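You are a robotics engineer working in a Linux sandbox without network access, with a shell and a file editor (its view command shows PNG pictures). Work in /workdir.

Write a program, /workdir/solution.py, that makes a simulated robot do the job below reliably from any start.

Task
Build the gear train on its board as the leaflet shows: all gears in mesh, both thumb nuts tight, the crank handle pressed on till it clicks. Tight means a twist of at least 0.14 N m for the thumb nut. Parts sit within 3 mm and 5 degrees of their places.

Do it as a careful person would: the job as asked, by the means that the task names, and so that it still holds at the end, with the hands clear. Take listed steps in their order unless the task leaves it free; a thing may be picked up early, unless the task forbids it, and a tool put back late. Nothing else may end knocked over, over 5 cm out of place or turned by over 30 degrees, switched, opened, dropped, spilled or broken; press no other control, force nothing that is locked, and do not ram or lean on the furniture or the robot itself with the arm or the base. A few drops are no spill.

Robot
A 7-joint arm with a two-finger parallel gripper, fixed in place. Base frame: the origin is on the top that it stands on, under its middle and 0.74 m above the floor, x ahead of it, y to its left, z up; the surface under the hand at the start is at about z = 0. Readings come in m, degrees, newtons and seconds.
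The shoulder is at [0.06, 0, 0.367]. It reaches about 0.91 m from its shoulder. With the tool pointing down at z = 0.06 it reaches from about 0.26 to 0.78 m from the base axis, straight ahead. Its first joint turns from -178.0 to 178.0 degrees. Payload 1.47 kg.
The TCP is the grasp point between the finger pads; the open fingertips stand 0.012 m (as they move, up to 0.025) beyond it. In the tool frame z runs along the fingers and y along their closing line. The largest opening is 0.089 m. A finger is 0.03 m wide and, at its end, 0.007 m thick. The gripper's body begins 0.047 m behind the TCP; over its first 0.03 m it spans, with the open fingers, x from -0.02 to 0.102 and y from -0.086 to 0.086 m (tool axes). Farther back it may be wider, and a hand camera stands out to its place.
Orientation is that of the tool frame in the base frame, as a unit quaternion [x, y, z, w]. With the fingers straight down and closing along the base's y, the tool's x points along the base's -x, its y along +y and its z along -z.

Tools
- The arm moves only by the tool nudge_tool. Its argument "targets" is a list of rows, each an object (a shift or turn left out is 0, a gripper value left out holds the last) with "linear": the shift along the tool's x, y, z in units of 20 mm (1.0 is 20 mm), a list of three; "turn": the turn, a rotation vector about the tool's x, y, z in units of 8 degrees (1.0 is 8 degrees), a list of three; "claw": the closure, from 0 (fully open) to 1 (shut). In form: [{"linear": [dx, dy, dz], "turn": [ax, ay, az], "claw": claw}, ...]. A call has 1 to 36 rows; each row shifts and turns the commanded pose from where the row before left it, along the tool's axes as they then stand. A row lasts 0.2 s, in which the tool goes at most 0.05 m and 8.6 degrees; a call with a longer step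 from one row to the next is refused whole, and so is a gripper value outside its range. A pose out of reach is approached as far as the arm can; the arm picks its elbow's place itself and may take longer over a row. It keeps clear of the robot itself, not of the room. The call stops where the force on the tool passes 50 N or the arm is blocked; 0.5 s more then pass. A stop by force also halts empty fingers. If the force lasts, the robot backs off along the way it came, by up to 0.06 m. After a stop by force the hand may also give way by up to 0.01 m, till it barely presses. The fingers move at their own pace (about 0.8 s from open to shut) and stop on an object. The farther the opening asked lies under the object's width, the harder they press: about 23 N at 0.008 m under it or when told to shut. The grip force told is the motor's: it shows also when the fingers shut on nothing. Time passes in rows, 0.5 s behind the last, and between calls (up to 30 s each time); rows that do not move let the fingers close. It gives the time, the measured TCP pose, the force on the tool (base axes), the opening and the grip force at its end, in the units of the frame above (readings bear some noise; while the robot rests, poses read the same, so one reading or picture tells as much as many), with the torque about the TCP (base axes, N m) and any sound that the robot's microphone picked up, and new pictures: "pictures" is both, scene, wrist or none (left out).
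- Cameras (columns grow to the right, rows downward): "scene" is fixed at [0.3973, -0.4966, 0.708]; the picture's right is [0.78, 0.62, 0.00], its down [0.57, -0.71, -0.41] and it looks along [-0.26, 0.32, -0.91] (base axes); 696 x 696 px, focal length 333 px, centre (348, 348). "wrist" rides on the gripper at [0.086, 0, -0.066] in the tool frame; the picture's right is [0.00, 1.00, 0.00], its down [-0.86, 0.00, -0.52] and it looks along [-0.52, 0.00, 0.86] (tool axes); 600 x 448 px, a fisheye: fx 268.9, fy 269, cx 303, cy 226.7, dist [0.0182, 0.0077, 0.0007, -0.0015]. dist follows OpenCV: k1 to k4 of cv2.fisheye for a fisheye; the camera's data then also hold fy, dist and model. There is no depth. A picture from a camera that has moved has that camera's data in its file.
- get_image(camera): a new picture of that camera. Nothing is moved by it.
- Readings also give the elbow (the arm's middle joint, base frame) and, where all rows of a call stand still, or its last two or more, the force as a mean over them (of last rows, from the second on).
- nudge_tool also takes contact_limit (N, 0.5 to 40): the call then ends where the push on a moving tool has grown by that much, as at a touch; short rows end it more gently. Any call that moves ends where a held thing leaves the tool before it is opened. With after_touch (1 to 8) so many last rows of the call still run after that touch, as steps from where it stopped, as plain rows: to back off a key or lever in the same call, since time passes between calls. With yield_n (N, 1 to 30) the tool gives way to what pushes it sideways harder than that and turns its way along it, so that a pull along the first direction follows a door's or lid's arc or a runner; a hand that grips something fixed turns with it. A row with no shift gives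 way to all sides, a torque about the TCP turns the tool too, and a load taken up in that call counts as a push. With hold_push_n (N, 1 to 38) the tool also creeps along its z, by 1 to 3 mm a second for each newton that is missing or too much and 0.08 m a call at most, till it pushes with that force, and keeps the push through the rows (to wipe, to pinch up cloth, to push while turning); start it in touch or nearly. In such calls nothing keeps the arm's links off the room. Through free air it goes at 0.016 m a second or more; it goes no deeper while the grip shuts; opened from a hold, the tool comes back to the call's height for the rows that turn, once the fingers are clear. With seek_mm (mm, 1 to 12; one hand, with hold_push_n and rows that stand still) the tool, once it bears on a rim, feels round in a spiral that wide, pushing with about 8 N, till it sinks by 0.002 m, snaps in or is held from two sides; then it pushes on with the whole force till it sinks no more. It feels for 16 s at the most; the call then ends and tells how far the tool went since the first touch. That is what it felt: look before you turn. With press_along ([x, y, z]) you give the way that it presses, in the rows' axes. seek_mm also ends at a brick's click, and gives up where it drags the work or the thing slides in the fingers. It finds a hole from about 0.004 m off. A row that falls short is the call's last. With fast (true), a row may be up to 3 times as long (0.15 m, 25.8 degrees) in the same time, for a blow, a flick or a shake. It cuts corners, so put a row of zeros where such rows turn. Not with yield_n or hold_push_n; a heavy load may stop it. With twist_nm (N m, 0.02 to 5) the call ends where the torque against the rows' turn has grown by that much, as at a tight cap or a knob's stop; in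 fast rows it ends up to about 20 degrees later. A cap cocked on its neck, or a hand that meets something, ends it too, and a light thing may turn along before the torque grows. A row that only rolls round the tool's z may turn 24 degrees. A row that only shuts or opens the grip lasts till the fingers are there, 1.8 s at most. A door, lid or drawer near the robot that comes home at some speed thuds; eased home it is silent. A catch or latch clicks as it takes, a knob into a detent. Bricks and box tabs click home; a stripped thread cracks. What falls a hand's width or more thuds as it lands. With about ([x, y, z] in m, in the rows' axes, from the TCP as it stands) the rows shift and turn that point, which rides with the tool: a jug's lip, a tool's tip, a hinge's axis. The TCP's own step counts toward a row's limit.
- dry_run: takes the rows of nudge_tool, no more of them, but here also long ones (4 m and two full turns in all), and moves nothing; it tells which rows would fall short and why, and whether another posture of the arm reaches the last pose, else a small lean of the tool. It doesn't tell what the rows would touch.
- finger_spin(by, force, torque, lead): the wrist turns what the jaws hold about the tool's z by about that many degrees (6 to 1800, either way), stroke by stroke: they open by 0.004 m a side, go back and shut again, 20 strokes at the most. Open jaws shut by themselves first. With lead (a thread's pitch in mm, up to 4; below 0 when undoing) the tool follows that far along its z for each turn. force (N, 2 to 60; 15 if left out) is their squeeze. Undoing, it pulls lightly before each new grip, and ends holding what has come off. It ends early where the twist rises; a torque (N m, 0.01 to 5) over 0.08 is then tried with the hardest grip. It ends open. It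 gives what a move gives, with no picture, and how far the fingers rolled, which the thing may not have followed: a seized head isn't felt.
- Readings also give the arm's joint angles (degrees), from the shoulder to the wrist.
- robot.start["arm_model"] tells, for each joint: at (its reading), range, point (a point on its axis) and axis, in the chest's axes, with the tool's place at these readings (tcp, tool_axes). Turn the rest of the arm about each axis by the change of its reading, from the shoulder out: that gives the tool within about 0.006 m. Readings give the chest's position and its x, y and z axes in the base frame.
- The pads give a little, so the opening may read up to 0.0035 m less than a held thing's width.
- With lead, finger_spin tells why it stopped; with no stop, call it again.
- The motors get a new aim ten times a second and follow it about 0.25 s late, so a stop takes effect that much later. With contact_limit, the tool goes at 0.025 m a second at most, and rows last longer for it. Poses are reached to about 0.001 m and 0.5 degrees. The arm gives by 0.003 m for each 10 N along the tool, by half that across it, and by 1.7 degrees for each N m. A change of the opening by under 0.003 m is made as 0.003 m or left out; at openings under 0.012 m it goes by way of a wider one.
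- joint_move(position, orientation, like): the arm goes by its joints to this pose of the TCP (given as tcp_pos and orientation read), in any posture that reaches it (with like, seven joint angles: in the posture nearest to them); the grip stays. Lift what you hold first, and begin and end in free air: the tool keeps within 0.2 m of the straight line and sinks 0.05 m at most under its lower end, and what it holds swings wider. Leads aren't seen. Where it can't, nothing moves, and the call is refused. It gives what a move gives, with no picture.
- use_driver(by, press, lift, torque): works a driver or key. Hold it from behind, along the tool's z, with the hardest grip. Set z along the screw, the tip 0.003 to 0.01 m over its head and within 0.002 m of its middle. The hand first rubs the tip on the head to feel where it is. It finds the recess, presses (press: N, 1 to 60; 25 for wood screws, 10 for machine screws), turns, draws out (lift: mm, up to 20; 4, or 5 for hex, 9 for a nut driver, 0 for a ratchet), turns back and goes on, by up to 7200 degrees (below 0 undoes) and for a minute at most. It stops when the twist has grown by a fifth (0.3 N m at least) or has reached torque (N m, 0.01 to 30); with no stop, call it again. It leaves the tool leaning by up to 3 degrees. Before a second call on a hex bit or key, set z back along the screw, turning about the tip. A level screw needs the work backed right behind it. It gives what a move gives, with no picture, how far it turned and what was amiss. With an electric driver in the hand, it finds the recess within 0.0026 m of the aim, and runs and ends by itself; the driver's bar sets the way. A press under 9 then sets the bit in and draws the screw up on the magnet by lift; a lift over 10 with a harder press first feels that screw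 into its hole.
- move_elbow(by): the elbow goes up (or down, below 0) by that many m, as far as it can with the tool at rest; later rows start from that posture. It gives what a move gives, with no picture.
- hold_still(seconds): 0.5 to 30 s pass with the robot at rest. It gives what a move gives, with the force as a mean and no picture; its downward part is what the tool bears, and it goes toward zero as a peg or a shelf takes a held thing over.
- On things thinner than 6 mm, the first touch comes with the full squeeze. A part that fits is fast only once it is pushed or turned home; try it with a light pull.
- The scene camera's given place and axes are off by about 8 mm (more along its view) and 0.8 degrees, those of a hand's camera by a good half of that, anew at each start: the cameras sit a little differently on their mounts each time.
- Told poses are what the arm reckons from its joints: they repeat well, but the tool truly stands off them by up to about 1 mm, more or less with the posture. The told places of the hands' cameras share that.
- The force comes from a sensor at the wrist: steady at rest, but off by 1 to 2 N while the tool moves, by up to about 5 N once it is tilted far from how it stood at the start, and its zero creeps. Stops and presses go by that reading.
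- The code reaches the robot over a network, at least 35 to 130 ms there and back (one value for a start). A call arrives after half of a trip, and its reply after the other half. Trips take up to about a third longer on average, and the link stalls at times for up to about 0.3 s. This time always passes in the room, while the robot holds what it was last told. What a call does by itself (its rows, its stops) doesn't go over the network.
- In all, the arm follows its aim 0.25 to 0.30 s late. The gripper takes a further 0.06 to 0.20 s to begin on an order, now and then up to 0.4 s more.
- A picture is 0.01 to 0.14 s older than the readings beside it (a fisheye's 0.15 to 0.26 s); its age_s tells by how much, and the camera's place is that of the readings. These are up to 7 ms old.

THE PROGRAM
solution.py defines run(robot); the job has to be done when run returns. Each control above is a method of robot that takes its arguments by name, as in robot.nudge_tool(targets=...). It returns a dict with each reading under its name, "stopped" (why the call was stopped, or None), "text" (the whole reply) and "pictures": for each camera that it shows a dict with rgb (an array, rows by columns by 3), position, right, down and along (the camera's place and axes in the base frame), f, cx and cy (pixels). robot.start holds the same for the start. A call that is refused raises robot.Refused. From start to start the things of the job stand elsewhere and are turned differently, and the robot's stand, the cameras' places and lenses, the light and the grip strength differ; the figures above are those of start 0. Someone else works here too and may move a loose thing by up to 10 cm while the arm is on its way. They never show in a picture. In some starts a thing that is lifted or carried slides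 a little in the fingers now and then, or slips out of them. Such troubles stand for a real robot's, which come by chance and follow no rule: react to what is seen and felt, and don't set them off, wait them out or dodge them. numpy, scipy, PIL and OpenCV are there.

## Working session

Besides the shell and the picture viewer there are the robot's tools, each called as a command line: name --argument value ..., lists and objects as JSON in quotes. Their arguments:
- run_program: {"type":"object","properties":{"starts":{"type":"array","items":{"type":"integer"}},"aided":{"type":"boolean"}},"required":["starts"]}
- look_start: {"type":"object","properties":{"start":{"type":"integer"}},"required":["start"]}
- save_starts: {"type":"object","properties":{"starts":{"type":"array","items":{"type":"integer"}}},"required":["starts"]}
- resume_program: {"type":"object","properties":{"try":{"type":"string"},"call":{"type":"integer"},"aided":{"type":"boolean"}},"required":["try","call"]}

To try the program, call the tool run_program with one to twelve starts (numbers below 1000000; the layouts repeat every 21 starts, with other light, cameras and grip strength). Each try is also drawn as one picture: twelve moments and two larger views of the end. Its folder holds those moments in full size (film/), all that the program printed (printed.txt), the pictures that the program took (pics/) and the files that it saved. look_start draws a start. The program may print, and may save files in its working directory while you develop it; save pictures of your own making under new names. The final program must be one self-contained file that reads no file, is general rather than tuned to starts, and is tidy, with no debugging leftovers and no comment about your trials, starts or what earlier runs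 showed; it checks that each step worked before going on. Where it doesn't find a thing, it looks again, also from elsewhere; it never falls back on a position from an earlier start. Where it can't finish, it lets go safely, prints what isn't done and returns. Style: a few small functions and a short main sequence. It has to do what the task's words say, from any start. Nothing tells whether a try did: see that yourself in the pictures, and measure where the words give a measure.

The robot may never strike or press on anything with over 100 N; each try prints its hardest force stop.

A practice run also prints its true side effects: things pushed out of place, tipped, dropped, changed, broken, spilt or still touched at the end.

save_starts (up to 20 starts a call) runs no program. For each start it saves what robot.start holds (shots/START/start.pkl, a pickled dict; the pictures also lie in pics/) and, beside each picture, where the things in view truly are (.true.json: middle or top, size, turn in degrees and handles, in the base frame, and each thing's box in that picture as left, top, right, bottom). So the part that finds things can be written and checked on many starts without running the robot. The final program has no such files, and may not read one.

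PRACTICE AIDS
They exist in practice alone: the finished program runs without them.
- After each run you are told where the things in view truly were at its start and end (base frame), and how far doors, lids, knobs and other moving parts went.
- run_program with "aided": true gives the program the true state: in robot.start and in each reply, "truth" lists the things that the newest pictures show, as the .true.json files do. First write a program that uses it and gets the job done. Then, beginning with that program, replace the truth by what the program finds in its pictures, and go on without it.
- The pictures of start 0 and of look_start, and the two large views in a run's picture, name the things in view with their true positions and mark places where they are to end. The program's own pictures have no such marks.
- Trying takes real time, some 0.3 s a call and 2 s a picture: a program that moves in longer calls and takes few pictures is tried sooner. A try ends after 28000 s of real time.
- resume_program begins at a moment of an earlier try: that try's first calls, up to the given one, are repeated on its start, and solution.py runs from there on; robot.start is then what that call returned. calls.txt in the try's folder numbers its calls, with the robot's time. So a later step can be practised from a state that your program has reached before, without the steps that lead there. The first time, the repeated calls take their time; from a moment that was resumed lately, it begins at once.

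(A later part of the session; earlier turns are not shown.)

```bash
cd /workdir && ls && cat mk.sh && wc -l src/*.py
```

```text
__pycache__
base0.py
base1.py
boards.pkl
cal0.npy
chk.py
dev.py
devlog.py
devtruth.py
dims.py
drops.py
e.py
e1.py
e10.py
e11.py
e2.py
e3.py
e4.py
e5.py
e6.py
e7.py
e8.py
e9.py
ed.py
f.sh
fit0.py
g.sh
geo.py
ik.py
kin.py
leaflets.pkl
lg.sh
lib0.py
mk.sh
mkexp.py
mont.py
moves.py
ov.py
pics
runs
shots
show.sh
solution.py
src
start0
t.py
t1.py
t2.py
t3.py
t4.py
tdet.py
tflip.py
theld.py
tmc.py
top.py
tplan.py
tsearch.py
tyaw.py
v
#!/bin/bash
# mk.sh [extra files]: builds solution.py from src/ plus the extra (dev) files
cd /workdir; cat src/*.py "$@" > solution.py; python -m py_compile solution.py && wc -l solution.py
   62 src/a_geo.py
  135 src/b_shapes.py
  115 src/c_cam.py
  141 src/d_arm.py
  128 src/e_parts.py
   91 src/f_moves.py
   74 src/g_find.py
  301 src/h_detect.py
  101 src/h_fallen.py
   79 src/i_plan.py
  169 src/j_hand.py
  261 src/k_build.py
 1657 total
```

```bash
cd /workdir && cat src/a_geo.py src/b_shapes.py src/c_cam.py src/d_arm.py
```

```text
"""Builds the gear train of the leaflet.  Lengths are in mm, angles in degrees, poses are 4x4."""
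import collections
import contextlib
import functools
import itertools

import cv2
import numpy as np
from scipy.spatial.transform import Rotation


class Trouble(Exception):
    """A step did not work out."""


# ---------------------------------------------------------------- poses

def shift(x=0.0, y=0.0, z=0.0):
    pose = np.eye(4)
    pose[:3, 3] = x, y, z
    return pose


def turn(x=0.0, y=0.0, z=0.0):
    pose = np.eye(4)
    pose[:3, :3] = Rotation.from_rotvec([x, y, z], degrees=True).as_matrix()
    return pose


def motion(six):
    return shift(*six[:3]) @ turn(*six[3:6])


def rotvec(pose):
    return Rotation.from_matrix(pose[:3, :3]).as_rotvec(degrees=True)


def apply(pose, points):
    return np.asarray(points, float) @ pose[:3, :3].T + pose[:3, 3]


def heading(pose):
    return np.degrees(np.arctan2(pose[1, 0], pose[0, 0]))


def tilt(pose):
    return np.degrees(np.arccos(np.clip(pose[2, 2], -1, 1)))


def wrap(angle, period=360.0):
    return (angle + period / 2) % period - period / 2


def downward(yaw, lean=0.0):
    """The tool pointing down, its camera side toward yaw; lean tips the wrist to that side."""
    return turn(z=yaw) @ turn(y=lean) @ turn(x=180)


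inv = np.linalg.inv
norm = np.linalg.norm


# ---------------------------------------------------------------- shapes

def star(radii, x=0.0, repeat=1):
    """An outline from radii at even angles round (x, 0)."""
    r = np.tile(np.asarray(radii, float), repeat)
    a = np.linspace(0, 2 * np.pi, len(r), endpoint=False)
    return np.column_stack([x + r * np.cos(a), r * np.sin(a)])


def disc(radius, x=0.0):
    return star([radius], x, 48)


def hexagon(flats):
    return star([flats / np.sqrt(3)], 0, 6)


def oblong(x, y, length, width):
    return np.array([[-1, -1], [1, -1], [1, 1], [-1, 1]]) * [length / 2, width / 2] + [x, y]


def hull(points):
    return cv2.convexHull(np.float32(points[:, :2]))[:, 0]


def trace(outline, spacing, z):
    """Rows of point, tangent and outward normal along an outline at height z."""
    sides = np.roll(outline, -1, 0) - outline
    lengths = norm(sides, axis=1)
    along = np.arange(spacing / 2, lengths.sum(), spacing)
    i = np.searchsorted(np.cumsum(lengths), along)
    tangent, zero = (sides / lengths[:, None])[i], np.zeros(len(i))
    point = outline[i] + tangent * (along - (np.cumsum(lengths) - lengths)[i])[:, None]
    return np.column_stack([point, zero + z, tangent, zero, tangent[:, ::-1] * [1, -1], zero])


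class Shape:
    """Upright prisms (outline, foot, top) with holes (outline, top) through them; crown is the one that tells its turn."""
    CELL = 0.25

    def __init__(self, *solids, holes=(), crown=None):
        self.crown = crown and Shape(solids[crown])
        self.solids, self.holes, corners = solids, holes, np.vstack([solid[0] for solid in solids])
        self.low, self.top = corners.min(0) - 3, max([solid[2] for solid in solids] + [hole[1] for hole in holes])
        self.middle = np.r_[(corners.min(0) + corners.max(0)) / 2, self.top / 2]
        self.radius, self.width = norm(corners - self.middle[:2], axis=1).max(), np.ptp(corners[:, 1])

    def heights(self):
        heights = np.zeros((2 * (self.middle[:2] - self.low) / self.CELL).astype(int)[::-1], np.float32)
        for outline, top in [solid[::2] for solid in self.solids] + [(hole[0], 0) for hole in self.holes]:
            cv2.fillPoly(heights, [np.int32((outline - self.low) / self.CELL * 16)], top, shift=4)
        return heights

    def rims(self):
        rims = [trace(outline, 1.2, z) * np.repeat([1, 1, -1], 3) for outline, top in self.holes for z in (0, top)]
        for outline, foot, top in self.solids:
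            for z, level in ((foot, foot + 0.1), (top, top - 0.1)):
                rim = trace(outline, 1.2, z)
                rims.append(rim[self.height(rim[:, :3] + 0.6 * rim[:, 6:]) < level])
        return np.vstack(rims)

    def height(self, points):
        i = np.clip(np.int32((points[..., :2] - self.low) / self.CELL + 0.5), 0, np.array(self.heights.shape[::-1]) - 1)
        return self.heights[i[..., 1], i[..., 0]]

    def edges(self, eye):
        """Points and tangents of the edges that are seen from eye (all in the shape's frame)."""
        edges = [self.rims]
        for outline, foot, top in self.solids:
            sides = np.roll(outline, -1, 0) - outline
            out = sides[:, ::-1] * [1, -1] / norm(sides, axis=1)[:, None]
            facing = ((eye[:2] - outline) * out).sum(1) > 0
            for i in np.flatnonzero((facing != np.roll(facing, 1)) & (norm(sides, axis=1) < 12)):
                edges += [[[*outline[i], z, 0, 0, 1, *(out[i] + out[i - 1]) / 2, 0]]
                          for z in np.arange(foot + 1.5, top - 1, 1.5)]
        point, tangent, out = np.split(np.vstack(edges), 3, axis=1)
        ray = (eye - point) / norm(eye - point, axis=1)[:, None]
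        path = point + 0.45 * out + ray * np.linspace(0.05, 1, 32)[:, None, None] ** 2 * (self.top + self.radius)
        hidden = ((path[..., 2] < self.height(path)) & (path[..., 2] > 0)).any(0)
        return point[~hidden], tangent[~hidden]

    def corners(self, pose):
        """The corners of each prism, at a pose."""
        return [apply(pose, np.vstack([np.insert(outline, 2, z, axis=1) for z in (foot, top)]))
                for outline, foot, top in self.solids]

    def shadow(self, pose, eye):
        """Outlines on the table behind the shape, as seen from eye."""
        return [hull(eye[:2] + (points - eye)[:, :2] * eye[2] / np.maximum(eye[2] - points[:, 2:], 20))
                for points in self.corners(pose)]


def wheel(teeth, root, tip, foot_width, tip_width):
    half = np.arcsin(np.array([-foot_width / root, -tip_width / tip, tip_width / tip, foot_width / root]) / 2)
    angles = (np.arange(teeth)[:, None] * 2 * np.pi / teeth + half).ravel()
    return np.tile([root, tip, tip, root], teeth)[:, None] * np.column_stack([np.cos(angles), np.sin(angles)])


def tube(height):
    return Shape((disc(9.75), 0.25, height - 0.25), holes=[(disc(4.3), height - 0.25)])


BOARD_TOP, PITCH, SHAFT_TOPS = 18.0, 52.5, (76.0, 89.0, 76.0, 89.0, 76.0)
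SLAB = oblong(0.25, 1.2, 338, 120.4)
LABELS = oblong(-141.15, 0, 20.2, 12.3), oblong(0, -52.9, 130.3, 12.3), oblong(134.95, -52.9, 26.4, 12.4)
MARKS = np.vstack([trace(SLAB, 6, BOARD_TOP)] + [trace(label, 2.5, BOARD_TOP) for label in LABELS])
BOARD = Shape((SLAB, 0, BOARD_TOP), *[(disc(4, (i - 2) * PITCH), BOARD_TOP, top) for i, top in enumerate(SHAFT_TOPS)])
FACE = Shape((oblong(0.25, 1.2, 332, 114), BOARD_TOP, BOARD_TOP))
FITTINGS = Shape(*BOARD.solids[1:], *[(disc(11, (i - 2) * PITCH), BOARD_TOP, 21) for i in range(5)],
                 *[(label, BOARD_TOP, BOARD_TOP) for label in LABELS])
PLATE_TOP = 101.0
PLATE = Shape((oblong(-7, 50, 270, 344), 70, PLATE_TOP), (disc(102), 0, PLATE_TOP + 1), (disc(84, 60), PLATE_TOP, 400))
LEAFLET = Shape(*[(oblong(0, (y + 198) / 2, 423, 198 - y), 0, (y + 9) * 1.66) for y in range(-3, 150, 4)])
WALL = Shape((oblong(0, 520, 3000, 220), 0, 2000))
LARGE, SMALL = wheel(30, 34.4, 39.7, 4.6, 1.0), wheel(12, 11.9, 17.1, 3.6, 1.0)
DOUBLE = Shape((LARGE, 0.5, 9), (disc(34.3), 9, 10), (SMALL, 10, 21), (disc(11.8), 21, 22), holes=[(disc(4.05), 22)],
               crown=2)
OUTPUT = Shape((LARGE, 0.5, 9), (disc(34.3), 9, 10), (disc(9.9), 10, 12), (hexagon(15.5), 12, 23),
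               holes=[(disc(4.05), 24)], crown=3)
PINION = Shape((SMALL, 0.5, 10), (disc(11.8), 10, 11), (disc(10), 11, 47), (hexagon(15.5), 47, 57),
               holes=[(disc(4.05), 58)], crown=3)
HANDLE = Shape((disc(8.25), 0.3, 25.7))
BAR = Shape(*[(oblong(x, 0, 40, 16), 0, 9.6) for x in (-PITCH / 2, PITCH / 2)],
            *[(disc(11, x), 0, 9.6) for x in (-PITCH, 0, PITCH)], holes=[(disc(4.3, x), 9.6) for x in (-PITCH, 0, PITCH)])
NUT = Shape((star(13.05 + np.cos(np.arange(8) * np.pi / 4), 0, 6), 0, 14), holes=[(disc(4.1), 14)])
NUT.rims = np.vstack([NUT.rims, trace(disc(6.63), 1.0, 14.05)])  # its brass insert
CRANK = Shape((disc(12.4), 0, 9.8), (oblong(19.5, 0, 17, 14), 0, 9.8), (disc(7.7, 28), 0, 9.8), (disc(3.2, 28), 9.8, 21),
              holes=[(hexagon(16), 9.8)])
WINDER = Shape(*CRANK.solids[:3], (disc(8.25, 28), 10, 35.6), holes=CRANK.holes)  # the crank with its handle on
POINTER = Shape((disc(12.4), 0, 9.6), (np.array([[10, -7.2], [37, -0.5], [37, 0.5], [10, 7.2]]), 0, 9.6),
                holes=[(hexagon(16), 9.6)])


# ---------------------------------------------------------------- pictures

CAMERA = np.array([86.0, 0.0, -66.0])


def fingertip(opening):
    """How far the fingertips stand beyond the TCP."""
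    return np.sqrt(55.0 ** 2 - (opening / 2 - 8.9) ** 2) - 30.0


def hand_boxes(opening):
    """Boxes (low corner, high corner) round the fingers and the gripper's body, in the tool frame."""
    half, tip = opening / 2, fingertip(opening)
    finger = [((-15.5, half, tip - 22), (15.5, half + 7.5, tip)),
              ((-15.5, half, tip - 42), (15.5, half + 13, tip - 17)),
              ((-17, half + 3, tip - 58), (17, half + 30, tip - 40)),
              ((-17, 8, -65), (17, half + 42, tip - 50))]
    other = [((a[0], -b[1], a[2]), (b[0], -a[1], b[2])) for a, b in finger]
    return np.array(finger + other + [((-26, -45, -75), (26, 45, -47)), ((-38, -60, -150), (38, 60, -75))])


class View:
    """A picture with the pose of its camera; mount corrects the told pose."""

    def __init__(self, picture, mount=np.zeros(6), tool=None, opening=0.0):
        self.lens, self.tool, self.opening = picture, tool, opening
        self.rgb = cv2.GaussianBlur(picture["rgb"].astype(np.float32), (0, 0), 0.7)
        self.told = shift(*np.multiply(picture["position"], 1000))
        axes = np.column_stack([picture[k] for k in ("right", "down", "along")])
        self.told[:3, :3] = Rotation.from_matrix(axes).as_matrix()
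        self.pose = self.told @ motion(mount)

    def project(self, points, pose=None):
        lens = self.lens
        x, y, z = np.moveaxis(apply(inv(self.pose if pose is None else pose), points), -1, 0)
        if lens.get("model") == "fisheye":
            r = np.hypot(x, y) + 1e-9
            t = np.arctan2(r, z)
            scale = t * np.polyval([*lens["dist"][::-1], 1], np.minimum(t, 1.5) ** 2) / r
        else:
            scale = 1 / np.maximum(z, 1e-3)
        return np.stack([lens["cx"] + lens["f"] * x * scale,
                         lens["cy"] + lens.get("fy", lens["f"]) * y * scale], -1)

    def sample(self, pixels):
        return cv2.remap(self.rgb, pixels.astype(np.float32), None, cv2.INTER_LINEAR)

    def shows(self, points, margin=0.5):
        """Which points lie in the picture and are not behind the hand."""
        uv = self.project(points)
        size = np.array(self.rgb.shape[1::-1])
        seen = ((uv > 4) & (uv < size - 5)).all(-1)
        if self.tool is None:
            return seen
        seen &= norm(uv - [self.lens["cx"], self.lens["cy"]], axis=-1) < 285
        eye = apply(inv(self.tool), self.pose[:3, 3])
        ray = apply(inv(self.tool), points) - eye + 1e-9
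        for low, high in hand_boxes(self.opening):
            a, b = (low - margin - eye) / ray, (high + margin - eye) / ray
            enter, leave = np.minimum(a, b).max(-1), np.maximum(a, b).min(-1)
            seen &= (enter > leave) | (enter > 1) | (leave < 0)
        return seen

    def match(self, points, tangents, reach):
        """The nearest strong colour edge across each model edge: pixel, normal and weight."""
        uv = self.project(points)
        normal = (self.project(points + 0.1 * tangents) - uv)[:, ::-1] * [-1, 1]
        normal /= norm(normal, axis=1)[:, None] + 1e-12
        offsets = np.arange(-reach - 1, reach + 1.01, 0.25)
        colours = self.sample(uv[:, None] + offsets[:, None] * normal[:, None])
        slope = norm(colours[:, 4:] - colours[:, :-4], axis=-1) / np.sqrt(colours.mean((1, 2)) + 10)[:, None]
        before, peak, after, offsets = slope[:, :-2], slope[:, 1:-1], slope[:, 2:], offsets[3:-3]
        score = peak * ((peak >= before) & (peak > after)) * np.exp(-0.7 * (offsets / reach) ** 2)
        best = np.arange(len(uv)), score.argmax(1)
        a, b, c = before[best], peak[best], after[best]
        found = offsets[best[1]] + np.clip(0.125 * (a - c) / (a - 2 * b + c - 1e-9), -0.2, 0.2)
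        return uv + found[:, None] * normal, normal, np.clip(b - 0.35, 0, 1) * (score[best] > 0)


def fit(model, spread, reaches):
    """Fits model edges to the pictures.

    model(x) lists (view, camera pose, thing's pose, edges function); x has the prior 0 +- spread.
    Returns x and the share of the edges that was found."""
    spread = np.asarray(spread, float)
    x = np.zeros(len(spread))
    for reach in reaches:
        found = []
        for view, camera, thing, edges in model(x):
            placed = view.pose @ inv(camera) @ thing
            points, tangents = edges(apply(inv(thing), camera[:3, 3]))
            seen = view.shows(apply(placed, points))
            points = np.vstack([points[seen], points[:1]])
            tangents = np.vstack([tangents[seen], tangents[:1]])
            found.append((points, *view.match(apply(placed, points), tangents @ placed[:3, :3].T, reach)))

        def misses(y):
            return np.concatenate([((view.project(apply(thing, points), camera) - uv) * normal).sum(1)
                                   for (view, camera, thing, _), (points, uv, normal, _) in zip(model(y), found)])

        strength, miss = np.concatenate([f[3] for f in found]), misses(x)
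        slopes = np.column_stack([(misses(x + 0.01 * d) - miss) / 0.01 for d in np.diag(spread)])
        step = np.zeros(len(x))
        for _ in range(8):
            weight = strength / (1 + ((miss + slopes @ step) / (0.25 * reach)) ** 2)
            step = -np.linalg.solve(slopes.T * weight @ slopes + np.eye(len(x)),
                                    slopes.T @ (weight * miss) + x / np.maximum(spread, 1e-9))
        x = x + step * spread
    return x, np.mean((np.abs(miss + slopes @ step) < 0.7) & (strength > 0.2))


def board_edges(eye):
    return MARKS[:, :3], MARKS[:, 3:6]




# ---------------------------------------------------------------- the arm

SHOULDER = np.array([60.0, 0.0, 367.0])
LIMITS = np.array([[-165, -80, -60, 36, -100, -88, -163], [165, 112, 60, 180, 100, 170, 163]])


def polar(pose):
    """Distance and direction of a pose from the arm's first axis."""
    x, y = pose[:2, 3] - SHOULDER[:2]
    return np.hypot(x, y), np.degrees(np.arctan2(y, x))


def postures(pose):
    """All joint angles that reach a pose, at steps of the last joint."""
    def about(axis, angles):
        return Rotation.from_rotvec(np.multiply.outer(angles, np.eye(3)[axis])).as_matrix()

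    upper, fore = np.array([52.5, 0, 293.0]), np.array([77.5, 0, 342.5])
    q7 = np.radians(np.arange(-163, 163.1, 1.0))
    wrist = pose[:3, :3] @ np.diag([-1, -1, 1]) @ about(2, -q7)
    v = (SHOULDER - pose[:3, 3]) @ wrist + [-76, 0, 247]
    cosine = ((v ** 2).sum(1) - upper @ upper - fore @ fore) / (2 * norm(upper) * norm(fore))
    q4 = np.arccos(np.clip(cosine, -1, 1)) + np.arctan2(*upper[::2]) + np.arctan2(*fore[::2])
    u = about(1, -q4) @ -upper - fore * [-1, 1, 1]
    sine, found = -v[:, 1] / u[:, 0], []
    for q5 in (np.arcsin(np.clip(sine, -1, 1)), np.pi - np.arcsin(np.clip(sine, -1, 1))):
        q6 = np.arctan2(u[:, 0] * np.cos(q5), u[:, 2]) - np.arctan2(v[:, 0], v[:, 2])
        m = wrist @ about(1, -q6) @ about(2, -q5) @ about(1, -q4)
        for s in (1, -1):
            q = [np.arctan2(s * m[:, 1, 2], s * m[:, 0, 2]), s * np.arccos(np.clip(m[:, 2, 2], -1, 1)),
                 np.arctan2(s * m[:, 2, 1], -s * m[:, 2, 0]), q4, q5, q6, q7]
            found.append(wrap(np.degrees(np.column_stack(q)))[(abs(cosine) < 1) & (abs(sine) < 1)])
    found = np.vstack(found)
    found[:, [0, 2]] += (found[:, 2] * (abs(found[:, 1]) < 2))[:, None] * [1, -1]  # both turn about the same axis
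    return found[((found >= LIMITS[0]) & (found <= LIMITS[1])).all(1)]


def usual(pose):
    """The joint angles with the elbow most nearly upright, or None where the pose is out of reach."""
    return min(postures(pose), key=lambda joints: abs(joints[2]), default=None)


def between(start, end, step=45.0, angle=8.0):
    """Poses on the straight way from start to end."""
    way, spin = end[:3, 3] - start[:3, 3], rotvec(inv(start) @ end)
    count = int(max(norm(way) / step, norm(spin) / angle) + 0.999) or 1
    return [shift(*way * i / count) @ start @ turn(*spin * i / count) for i in range(1, count + 1)]


def across(start, end):
    """Poses from start to end on a way that keeps off the robot's column and within the wrist's roll."""
    def split(pose):
        side = np.cross([0, 0, -1], pose[:3, 2])
        lean = side / (norm(side) + 1e-12) * (180 - tilt(pose))
        return np.r_[pose[:3, 3], lean, wrap(heading(turn(*-lean) @ pose) - polar(pose)[1]), polar(pose)[0]]

    a, b, fine = split(start), split(end), []
    for t in np.linspace(0, 1, 121):
        x, y, z, *lean, roll, distance = a + t * (b - a)
        radius, azimuth = polar(shift(x, y))
        radius = max(radius, min(235, distance + 300 * t * (1 - t)))
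        fine.append(shift(SHOULDER[0], 0, z) @ turn(z=azimuth) @ shift(radius) @ turn(z=-azimuth) @ turn(*lean)
                    @ downward(azimuth + roll))
    poses = [start]
    for pose, following in zip(fine, fine[1:]):
        step = inv(poses[-1]) @ following
        if norm(step[:3, 3]) > 40 or norm(rotvec(step)) > 8.3:
            poses.append(pose)
    return poses + [end]


def rows(start, poses):
    steps = [inv(a) @ b for a, b in zip([start, *poses], poses)]
    return [{"linear": (step[:3, 3] / 20).tolist(), "turn": (rotvec(step) / 8).tolist()} for step in steps]


class Arm:
    """The robot with its latest readings; goal is the pose that it was last told."""

    def __init__(self, robot):
        self.robot, self.mount, self.held, self.clicked = robot, np.zeros(6), None, False
        self.read(robot.start)
        self.goal = self.pose

    def read(self, reply):
        self.reply = reply
        self.pose = shift(*np.multiply(reply["tcp_pos"], 1000))
        self.pose[:3, :3] = Rotation.from_quat(reply["orientation"]).as_matrix()
        self.opening, self.joints = 1000 * reply["grip_width"], np.array(reply["joint angles"])
        self.clicked |= any(sound in str(reply.get("heard")) for sound in ("snap", "click"))
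        if 'passed its limit' in reply['text']: say(self, '    BUMP')  # DEV
        if 'heard' in reply['text']: say(self, '    HEARD %r' % reply.get('heard')) if hasattr(self, 'goal') else 0  # DEV

    def follow(self, poses, opening=None, **options):
        """Runs through the poses, a row each; tells whether it got to the end."""
        targets = rows(self.goal, [p for a, b in zip([self.goal, *poses], poses) for p in between(a, b, 49, 8.5)])
        if opening is not None:
            targets[0]["claw"] = float(np.clip(1 - opening / 89, 0, 1))
        for i in range(0, len(targets), 36):
            self.read(self.robot.nudge_tool(targets=targets[i:i + 36], **options))
            if self.reply["stopped"] or "out of reach" in self.reply["text"]:
                self.goal = self.pose
                return False
        self.goal = poses[-1]
        return True

    def move(self, pose, step=45.0, **options):
        return self.follow(between(self.goal, pose, step), **options)

    def rise(self, by, step=45.0, **options):
        return self.move(shift(z=by) @ self.goal, step, **options)

    def settle(self, pose):
        """Makes up for what the arm is off a pose nearby."""
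        for _ in range(3):
            error = pose @ inv(self.pose)
            if norm(pose[:3, 3] - self.pose[:3, 3]) > 0.25 or norm(rotvec(error)) > 0.4:
                self.move(error @ self.goal, 6)

    def grip(self, opening):
        self.follow([self.goal], opening)

    def look(self):
        self.follow([self.goal] * 2, pictures="wrist")
        return View(self.reply["pictures"]["wrist"], self.mount, self.pose, self.opening)

    def can(self, poses):
        """Whether the arm gets through the poses without falling short."""
        poses = poses[::-(len(poses) // 36 + 1)][::-1]
        return "would fall short" not in self.robot.dry_run(targets=rows(self.goal, poses))["text"]

    def unwind(self, pose):
        """Goes to a pose by the joints, into the usual posture."""
        with contextlib.suppress(self.robot.Refused):
            self.read(self.robot.joint_move(position=(pose[:3, 3] / 1000).tolist(), like=usual(pose).tolist(),
                                            orientation=Rotation.from_matrix(pose[:3, :3]).as_quat().tolist()))
            self.goal = self.pose if self.reply["stopped"] else pose
```

```bash
cd /workdir && cat src/e_parts.py src/f_moves.py src/g_find.py
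```

```text
# ---------------------------------------------------------------- parts and surroundings

# The jaws close to width at x, with the fingertips down to floor and the hand at one of the yaws, or so much deeper.
Hold = collections.namedtuple("Hold", "width floor yaws x deeper", defaults=(range(0, 360, 15), 0.0, 0.0))
# A way to rest: the part's pose in a frame on the table, the turn after which it looks the same, its holds.
Rest = collections.namedtuple("Rest", "pose period holds")
TENTHS, SIXTHS, ALONG = range(0, 360, 36), range(0, 360, 60), (0, 180)
ASKEW = [yaw + off for yaw in ALONG for off in (0, -10, 10)]
CROSSWISE = [yaw + 90 for yaw in ASKEW]


class Kind:
    """A kind of part.  It is fitted by its first hold; one with a girth can also lie, its foot toward x,
    and a gear can lie upside down."""

    def __init__(self, name, colour, shape, period, *holds, girth=None, slope=0.0):
        self.name, self.colour, self.shape = name, colour, shape
        self.rests = [Rest(np.eye(4), period, holds)]
        if girth:
            pose = shift(z=girth / 2 + 0.32 * slope) @ turn(y=-90 - slope) @ shift(z=-shape.top / 2)
            spots = [min(shape.top / 2 - room, 0) for room in (15, 23)] if shape.top > 20 else [0]
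            self.rests.append(Rest(pose, 360, [Hold(girth, 1.5, ALONG, x) for x in spots]
                                   + [Hold(girth, 1.5, ASKEW), Hold(shape.top + 0.4 * slope, 1.5, CROSSWISE)]))
        elif name.endswith("gear"):
            self.rests.append(Rest(shift(z=shape.top) @ turn(x=180), 60,
                                   [Hold(79, 4.5, TENTHS, deeper=6), Hold(79, shape.top - 9, range(0, 360, 12))]))


KINDS = {kind.name: kind for kind in (
    Kind("short spacer", "white", tube(11.5), 15, Hold(20, 1.5), girth=20),
    Kind("medium spacer", "teal", tube(23), 15, Hold(20, 9), girth=20),
    Kind("long spacer", "grey", tube(34.5), 15, Hold(20, 18), girth=20),
    Kind("handle", "yellow", HANDLE, 15, Hold(17, 12), girth=17),
    Kind("pinion", "yellow", PINION, 60, Hold(15.5, 48, SIXTHS), Hold(20, 34), girth=20, slope=10),
    *[Kind(colour + " gear", colour, DOUBLE, 60, Hold(33.3, 11.5, range(15, 360, 30)))
      for colour in ("blue", "red", "green")],
    Kind("output gear", "orange", OUTPUT, 60, Hold(15.5, 13.5, SIXTHS), Hold(17.5, 13.5)),
    Kind("bridge bar", "white", BAR, 180, Hold(22, 1.5, ALONG), *[Hold(22, 1.5, ASKEW, x) for x in (0, -PITCH, PITCH)]),
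    Kind("thumb nut", "black", NUT, 60, Hold(25.5, 2.5, SIXTHS), Hold(27, 2.5), girth=25.5),
    Kind("crank", "red", CRANK, 360, Hold(25, 1.5, ALONG), Hold(48, 1.5, CROSSWISE, 11.6),
         Hold(6.4, 11.5, x=28)),
    Kind("crank with handle", "red", WINDER, 360, Hold(25, 1.5, ALONG), Hold(17, 22, x=28)),
    Kind("pointer", "blue", POINTER, 360, Hold(25, 1.5, ALONG),
         Hold(25, 1.5, [yaw + off for yaw in ASKEW for off in (-14, 14)]), Hold(49, 1.5, CROSSWISE, 12)))}


class Part:
    def __init__(self, kind, frame, lying=False, score=0.0):
        self.kind, self.frame, self.lying, self.score = kind, frame, lying, score
        self.rest = kind.rests[lying]
        self.capsized = tilt(self.rest.pose) > 170

    @property
    def pose(self):
        return self.frame @ self.rest.pose

    @property
    def middle(self):
        return apply(self.pose, self.kind.shape.middle)


def skin(low, high, step):
    """Points on the faces of a box."""
    grid = np.stack(np.meshgrid(*[np.linspace(a, b, int((b - a) / step) + 2) for a, b in zip(low, high)]), -1)
    return grid[((grid == low) | (grid == high)).any(-1)]


@functools.lru_cache
def hand_points(opening, margin):
    """Points on the hand, its camera and the wrist, grown by a margin except toward the gap between the fingers."""
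    wide = [((64, -22, -100), (106, 22, -45)), ((26, -15, -150), (70, 15, -80)),
            ((-72, -35, -165), (-38, 35, -95)), ((-52, -52, -300), (52, 52, -150))]
    return np.vstack([skin(low - [margin, margin * (low[1] < 0), 0], high + [margin, margin * (high[1] > 0), 0],
                           5 if high[2] > -48 else 12) for low, high in np.vstack([hand_boxes(opening), wide])])


def forearm_points(pose, joints):
    """Points on the underside of the wrist and the forearm."""
    wrist = pose @ turn(z=180 - joints[6]) @ shift(76, 0, -247) @ turn(y=-joints[5])
    ball = np.vstack([np.insert(disc(radius)[::4], 2, z, axis=1) for radius, z in ((60, -12), (45, -42), (20, -58))])
    return (apply(wrist, np.outer(np.linspace(0, -340, 12), [0, 0, 1]))[:, None] + ball).reshape(-1, 3)


class Scene:
    """What stands on the table, as a map of heights."""
    CELL, LOW, SIZE = 2.0, np.array([-400.0, -1100.0]), (1100, 750)

    def __init__(self, board, wood=None):
        self.board, self.wood, self.loose, self.built, self.barred = board, wood, [], [], []
        self.bare, self.handle_on, self.fallen = np.zeros(self.SIZE, bool), False, None
        self.leaflets = [board @ shift(x, 185) for x in (-55, 55)]  # where it may be, until it has been measured

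    def shaft(self, index, z=0.0):
        return self.board @ shift((index - 2) * PITCH, 0, z)

    def home(self):
        """A pose in free air, high over the board."""
        azimuth = polar(self.board)[1]
        return shift(SHOULDER[0], 0, 290) @ turn(z=azimuth) @ shift(310) @ downward(0)

    def heights(self):
        grid = np.zeros(self.SIZE, np.float32)
        things = [(PLATE, np.eye(4)), (BOARD, self.board), (WALL, self.board)] + [(LEAFLET, pose) for pose in self.leaflets]
        things += [(part.kind.shape, part.pose) for part in self.loose + self.built]
        prisms = [points for shape, pose in things for points in shape.corners(pose)]
        for points in sorted(prisms, key=lambda points: points[:, 2].max()):
            cells = np.round((hull(points) - self.LOW) / self.CELL * 16).astype(np.int32)
            cv2.fillConvexPoly(grid, cells, points[:, 2].max(), shift=4)
        return grid

    def gap(self, grid, pose, points, tuck=0.0):
        """The least height of the points, at a pose, over what is under them; up to tuck they fit under the plate."""
        points = apply(pose, points)
        floor = grid[self.cells(points)]
        return (points[:, 2] - floor * ((floor != PLATE_TOP) | (points[:, 2] > tuck))).min()

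    def arm_gap(self, grid, pose, joints):
        """The same for the forearm; the robot keeps clear of its own column."""
        points = forearm_points(pose, joints)
        return self.gap(grid, np.eye(4), points[norm(points[:, :2] - SHOULDER[:2], axis=1) > 88])

    def cells(self, points):
        i = np.clip(np.round((points[:, :2] - self.LOW) / self.CELL).astype(int), 0, np.array(self.SIZE[::-1]) - 1)
        return i[:, 1], i[:, 0]




# ---------------------------------------------------------------- getting about

def strain(scene, grid, pose):
    """How far the elbow has to swing aside for a pose; infinite where it is out of reach or the forearm lacks room."""
    barred = any(norm(pose[:2, 3] - other[:2, 3]) < 30 and norm(rotvec(inv(other) @ pose)) < 25 for other in scene.barred)
    joints = None if barred or abs(wrap(heading(pose) - polar(pose)[1])) > 152 else usual(pose)
    return np.inf if joints is None or scene.arm_gap(grid, pose, joints) < 0 else abs(joints[2])


def route(arm, scene, target, opening, load=None, margin=12):
    """A way to a pose that stays low but clears everything; load is points carried with the hand."""
    between_fingers = skin((-15.5 - margin, -opening / 2, 24), (15.5 + margin, opening / 2, 25), 5)
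    grid, points = scene.heights(), np.vstack([hand_points(round(opening), margin), between_fingers])
    grid[grid == PLATE.top] = PLATE_TOP  # the column is passed by, not flown over
    if norm(target[:2, 3] - arm.goal[:2, 3]) > 40:
        grid = np.maximum(grid, max([part.pose[2, 3] + part.kind.shape.top for part in scene.loose], default=60))
    if load is not None:
        points = np.vstack([points] + [load + [x, y, 0] for x in (-margin, margin) for y in (-margin, margin)])
    ends = [shift(z=min(arm.goal[2, 3], target[2, 3]) - pose[2, 3]) @ pose for pose in (arm.goal, target)]
    way = across(*ends)
    lifts = np.array([margin - min(scene.gap(grid, pose, points) for pose in between(a, b, 12) + [a])
                      for a, b in zip(way, way[1:])])
    lifts = np.maximum(np.r_[lifts, target[2, 3] - ends[1][2, 3]], np.r_[arm.goal[2, 3] - ends[0][2, 3], lifts])
    for i, pose in enumerate(way):
        joints = usual(shift(z=lifts[i]) @ pose)
        if joints is not None:
            lifts[i] += max(margin - scene.arm_gap(grid, shift(z=lifts[i]) @ pose, joints), 0)
    lifts = (lifts - 22.0 * abs(np.subtract.outer(*[np.arange(len(way))] * 2))).max(1).clip(0)
    if lifts.max() > 300:
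        return None
    way = [shift(z=lift) @ pose for lift, pose in zip(lifts, way)]
    return between(arm.goal, way[0], 30) + way + [way[-1]] * 2 + between(way[-1], target, 30)


def passage(arm, scene, target, opening, load=None, then=()):
    """A way to a pose that also allows the poses that are to follow, or None; the arm may first go home to unwind."""
    opening, home = max(arm.opening, opening or 0), scene.home()
    contorted = np.abs(arm.joints[[2, 4]]).max() > 95 and norm(target[:2, 3] - arm.goal[:2, 3]) > 60
    poses = route(arm, scene, target, opening, load)
    if poses is None or (not contorted and arm.can([*poses, *then])):
        return poses
    if contorted or norm(arm.goal - home) > 1:
        print('  unwind', arm.joints, contorted)  # DEV
        way = route(arm, scene, home, opening, load)
        arm.follow(way) if way and arm.can(way) else arm.rise(home[2, 3] - arm.goal[2, 3], 12)
        arm.unwind(home)
        poses = route(arm, scene, target, opening, load)
        if poses is not None and arm.can([*poses, *then]):
            return poses
    if poses: print('  cannot', arm.robot.dry_run(targets=rows(arm.goal, [*poses, *then][::-2][::-1]))['text'][:300])  # DEV
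    return None


def travel(arm, scene, target, opening=None, load=None, then=(), poses=None):
    """Goes to a pose, by the given poses or by a way that it finds."""
    poses = poses or passage(arm, scene, target, opening, load, then)
    if poses is None or not arm.follow(poses, opening):
        if arm.held:
            arm.held.check(arm)
        scene.barred.append(target)
        raise Trouble("the way is barred")
    joints = usual(target)
    if joints is not None and abs(arm.joints[2]) > abs(joints[2]) + 20:
        before = arm.joints  # DEV
        arm.read(arm.robot.move_elbow(by=0.25))
        print('    elbow', before.round(), arm.joints.round(), (inv(target) @ arm.pose)[:3, 3])  # DEV


def viewpoints(scene, point, distance, toward, leaning):
    """Poses that show the point, if possible with the camera toward a direction and the hand leaning so far."""
    grid, azimuth = scene.heights(), polar(shift(*point))[1]
    wanted = 0 if toward is None else wrap(toward - azimuth)
    choices = itertools.product(range(-45, 30, 10), range(-180, 180, 20), (0, 40, 80))
    for lean, roll, back in sorted(choices, key=lambda c: abs(c[0] - leaning) + abs(c[1]) / (5 if toward is None else 1) + c[2]):
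        eye = CAMERA + (distance + back) * np.array([-0.4, 0, 0.917])
        pose = shift(*point) @ downward(azimuth + wanted + roll, lean) @ shift(*-eye)
        if (polar(pose)[0] > 170 and scene.gap(grid, pose, np.linspace(CAMERA, eye, 30)[:-7]) > 0
                and scene.gap(grid, pose, hand_points(89, 12)) > 13 and strain(scene, grid, pose) < 15):
            yield pose


def view_of(arm, scene, point, distance, toward=None, leaning=-3):
    for pose in itertools.islice(viewpoints(scene, point, distance, toward, leaning), 4):
        with contextlib.suppress(Trouble):
            travel(arm, scene, pose, 89)
            return arm.look()
    return None




# ---------------------------------------------------------------- finding the board

def plan_view(view, frame, low, high, cell):
    """The picture laid onto the plane of frame: colours, what is seen, and the points."""
    x, y = np.meshgrid(np.arange(low[0], high[0], cell), np.arange(low[1], high[1], cell))
    points = apply(frame, np.dstack([x, y, 0 * x]))
    seen = view.shows(points[::3, ::3], 3) & (apply(inv(view.pose), points[::3, ::3])[..., 2] > 0)
    return view.sample(view.project(points)), np.kron(seen, np.ones((3, 3), bool))[:len(x), :len(x[0])], points


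def spot_board(views):
    """Poses at which the pictures show a grey slab with wood around it; the best first."""
    layers = []
    for view in views:
        colours, seen, points = plan_view(view, shift(z=BOARD_TOP), (-50, -800), (850, 800), 5)
        warmth = np.log((colours[..., 0] + 3) / (colours[..., 2] + 3))
        wood = np.percentile(warmth[seen & (colours.sum(-1) > 120)], 88)
        layers.append([seen & (warmth < wood - 0.35), seen & (abs(warmth - wood) < 0.25), seen])
    grey, wooden, count = np.sum(layers, 0, np.float32)
    grey, wooden = grey / count.clip(1), wooden / count.clip(1)
    x, y = np.meshgrid(*[np.arange(-42, 43) * 5.0] * 2)
    best, yaws = np.zeros_like(grey), np.zeros_like(grey)
    for yaw in range(-180, 0, 3):
        c, s = np.cos(np.radians(yaw)), np.sin(np.radians(yaw))
        beyond = np.maximum(abs(c * x + s * y) - 169, abs(c * y - s * x) - 60)
        rim, ring = np.float32((beyond < 0) & (beyond > -20)), np.float32((beyond > 0) & (beyond < 25))
        score = cv2.filter2D(grey, -1, rim / rim.sum()) * cv2.filter2D(wooden, -1, ring / ring.sum())
        yaws[score > best], best = yaw, np.maximum(best, score)
    best[(points[..., 0] < 80) | (norm(points[..., :2], axis=-1) > 700)] = 0
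    while best.max() > 0.2:
        i = np.unravel_index(best.argmax(), best.shape)
        pose = shift(*points[i][:2]) @ turn(z=yaws[i])
        print('spot', best[i], pose[:2, 3], heading(pose))  # DEV
        yield pose if apply(inv(pose), SHOULDER)[1] < 0 else pose @ turn(z=180)
        best[norm(points - points[i], axis=-1) < 200] = 0


def look_round(arm, board):
    """Pictures from all sides of the place where the board is thought to be."""
    scene, (distance, azimuth) = Scene(board), polar(board)
    views = []
    for roll, height, lean in ((-120, 190, 0), (-60, 230, 0), (0, 170, 0), (0, 230, -20), (60, 230, 0), (120, 190, 0)):
        spot = shift(SHOULDER[0]) @ turn(z=azimuth) @ shift(max(distance, 270 - 3 * lean), 0, height)
        with contextlib.suppress(Trouble):
            travel(arm, scene, spot @ downward(roll, lean), 89)
            views.append(arm.look())
    return views


def calibrate(views):
    """Fits the board's pose together with the camera's mount; None where the pictures do not show the board."""
    for guess in itertools.islice(spot_board(views), 2):
        x, share = fit(lambda x: [(v, v.told @ motion(x[:6]), guess @ motion(x[6:]), board_edges) for v in views],
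                       [6, 6, 8, 0.7, 0.7, 0.7, 8, 8, 0, 0, 0, 2], [14, 12, 10, 8, 6, 4, 3, 2, 1.5, 1.5])
        print('calibrate', round(share, 2), x, (guess @ motion(x[6:]))[:2, 3], heading(guess @ motion(x[6:])))  # DEV
        if share > 0.65:
            return guess @ motion(x[6:]), x[:6]
    return None


def find_board(arm):
    """The board's pose and the pictures that it was found in."""
    for guess in itertools.islice(spot_board([View(arm.robot.start["pictures"]["scene"])]), 3):
        views = look_round(arm, guess)
        found = calibrate(views) if len(views) > 2 else None
        if found:
            board, arm.mount = found
            for i, v in enumerate(views): v.pose = v.told @ motion(arm.mount); keep(v, f'cal{i}')  # DEV
            return board, [View(view.lens, arm.mount, view.tool, view.opening) for view in views]
    raise Trouble("the board was not found")
```

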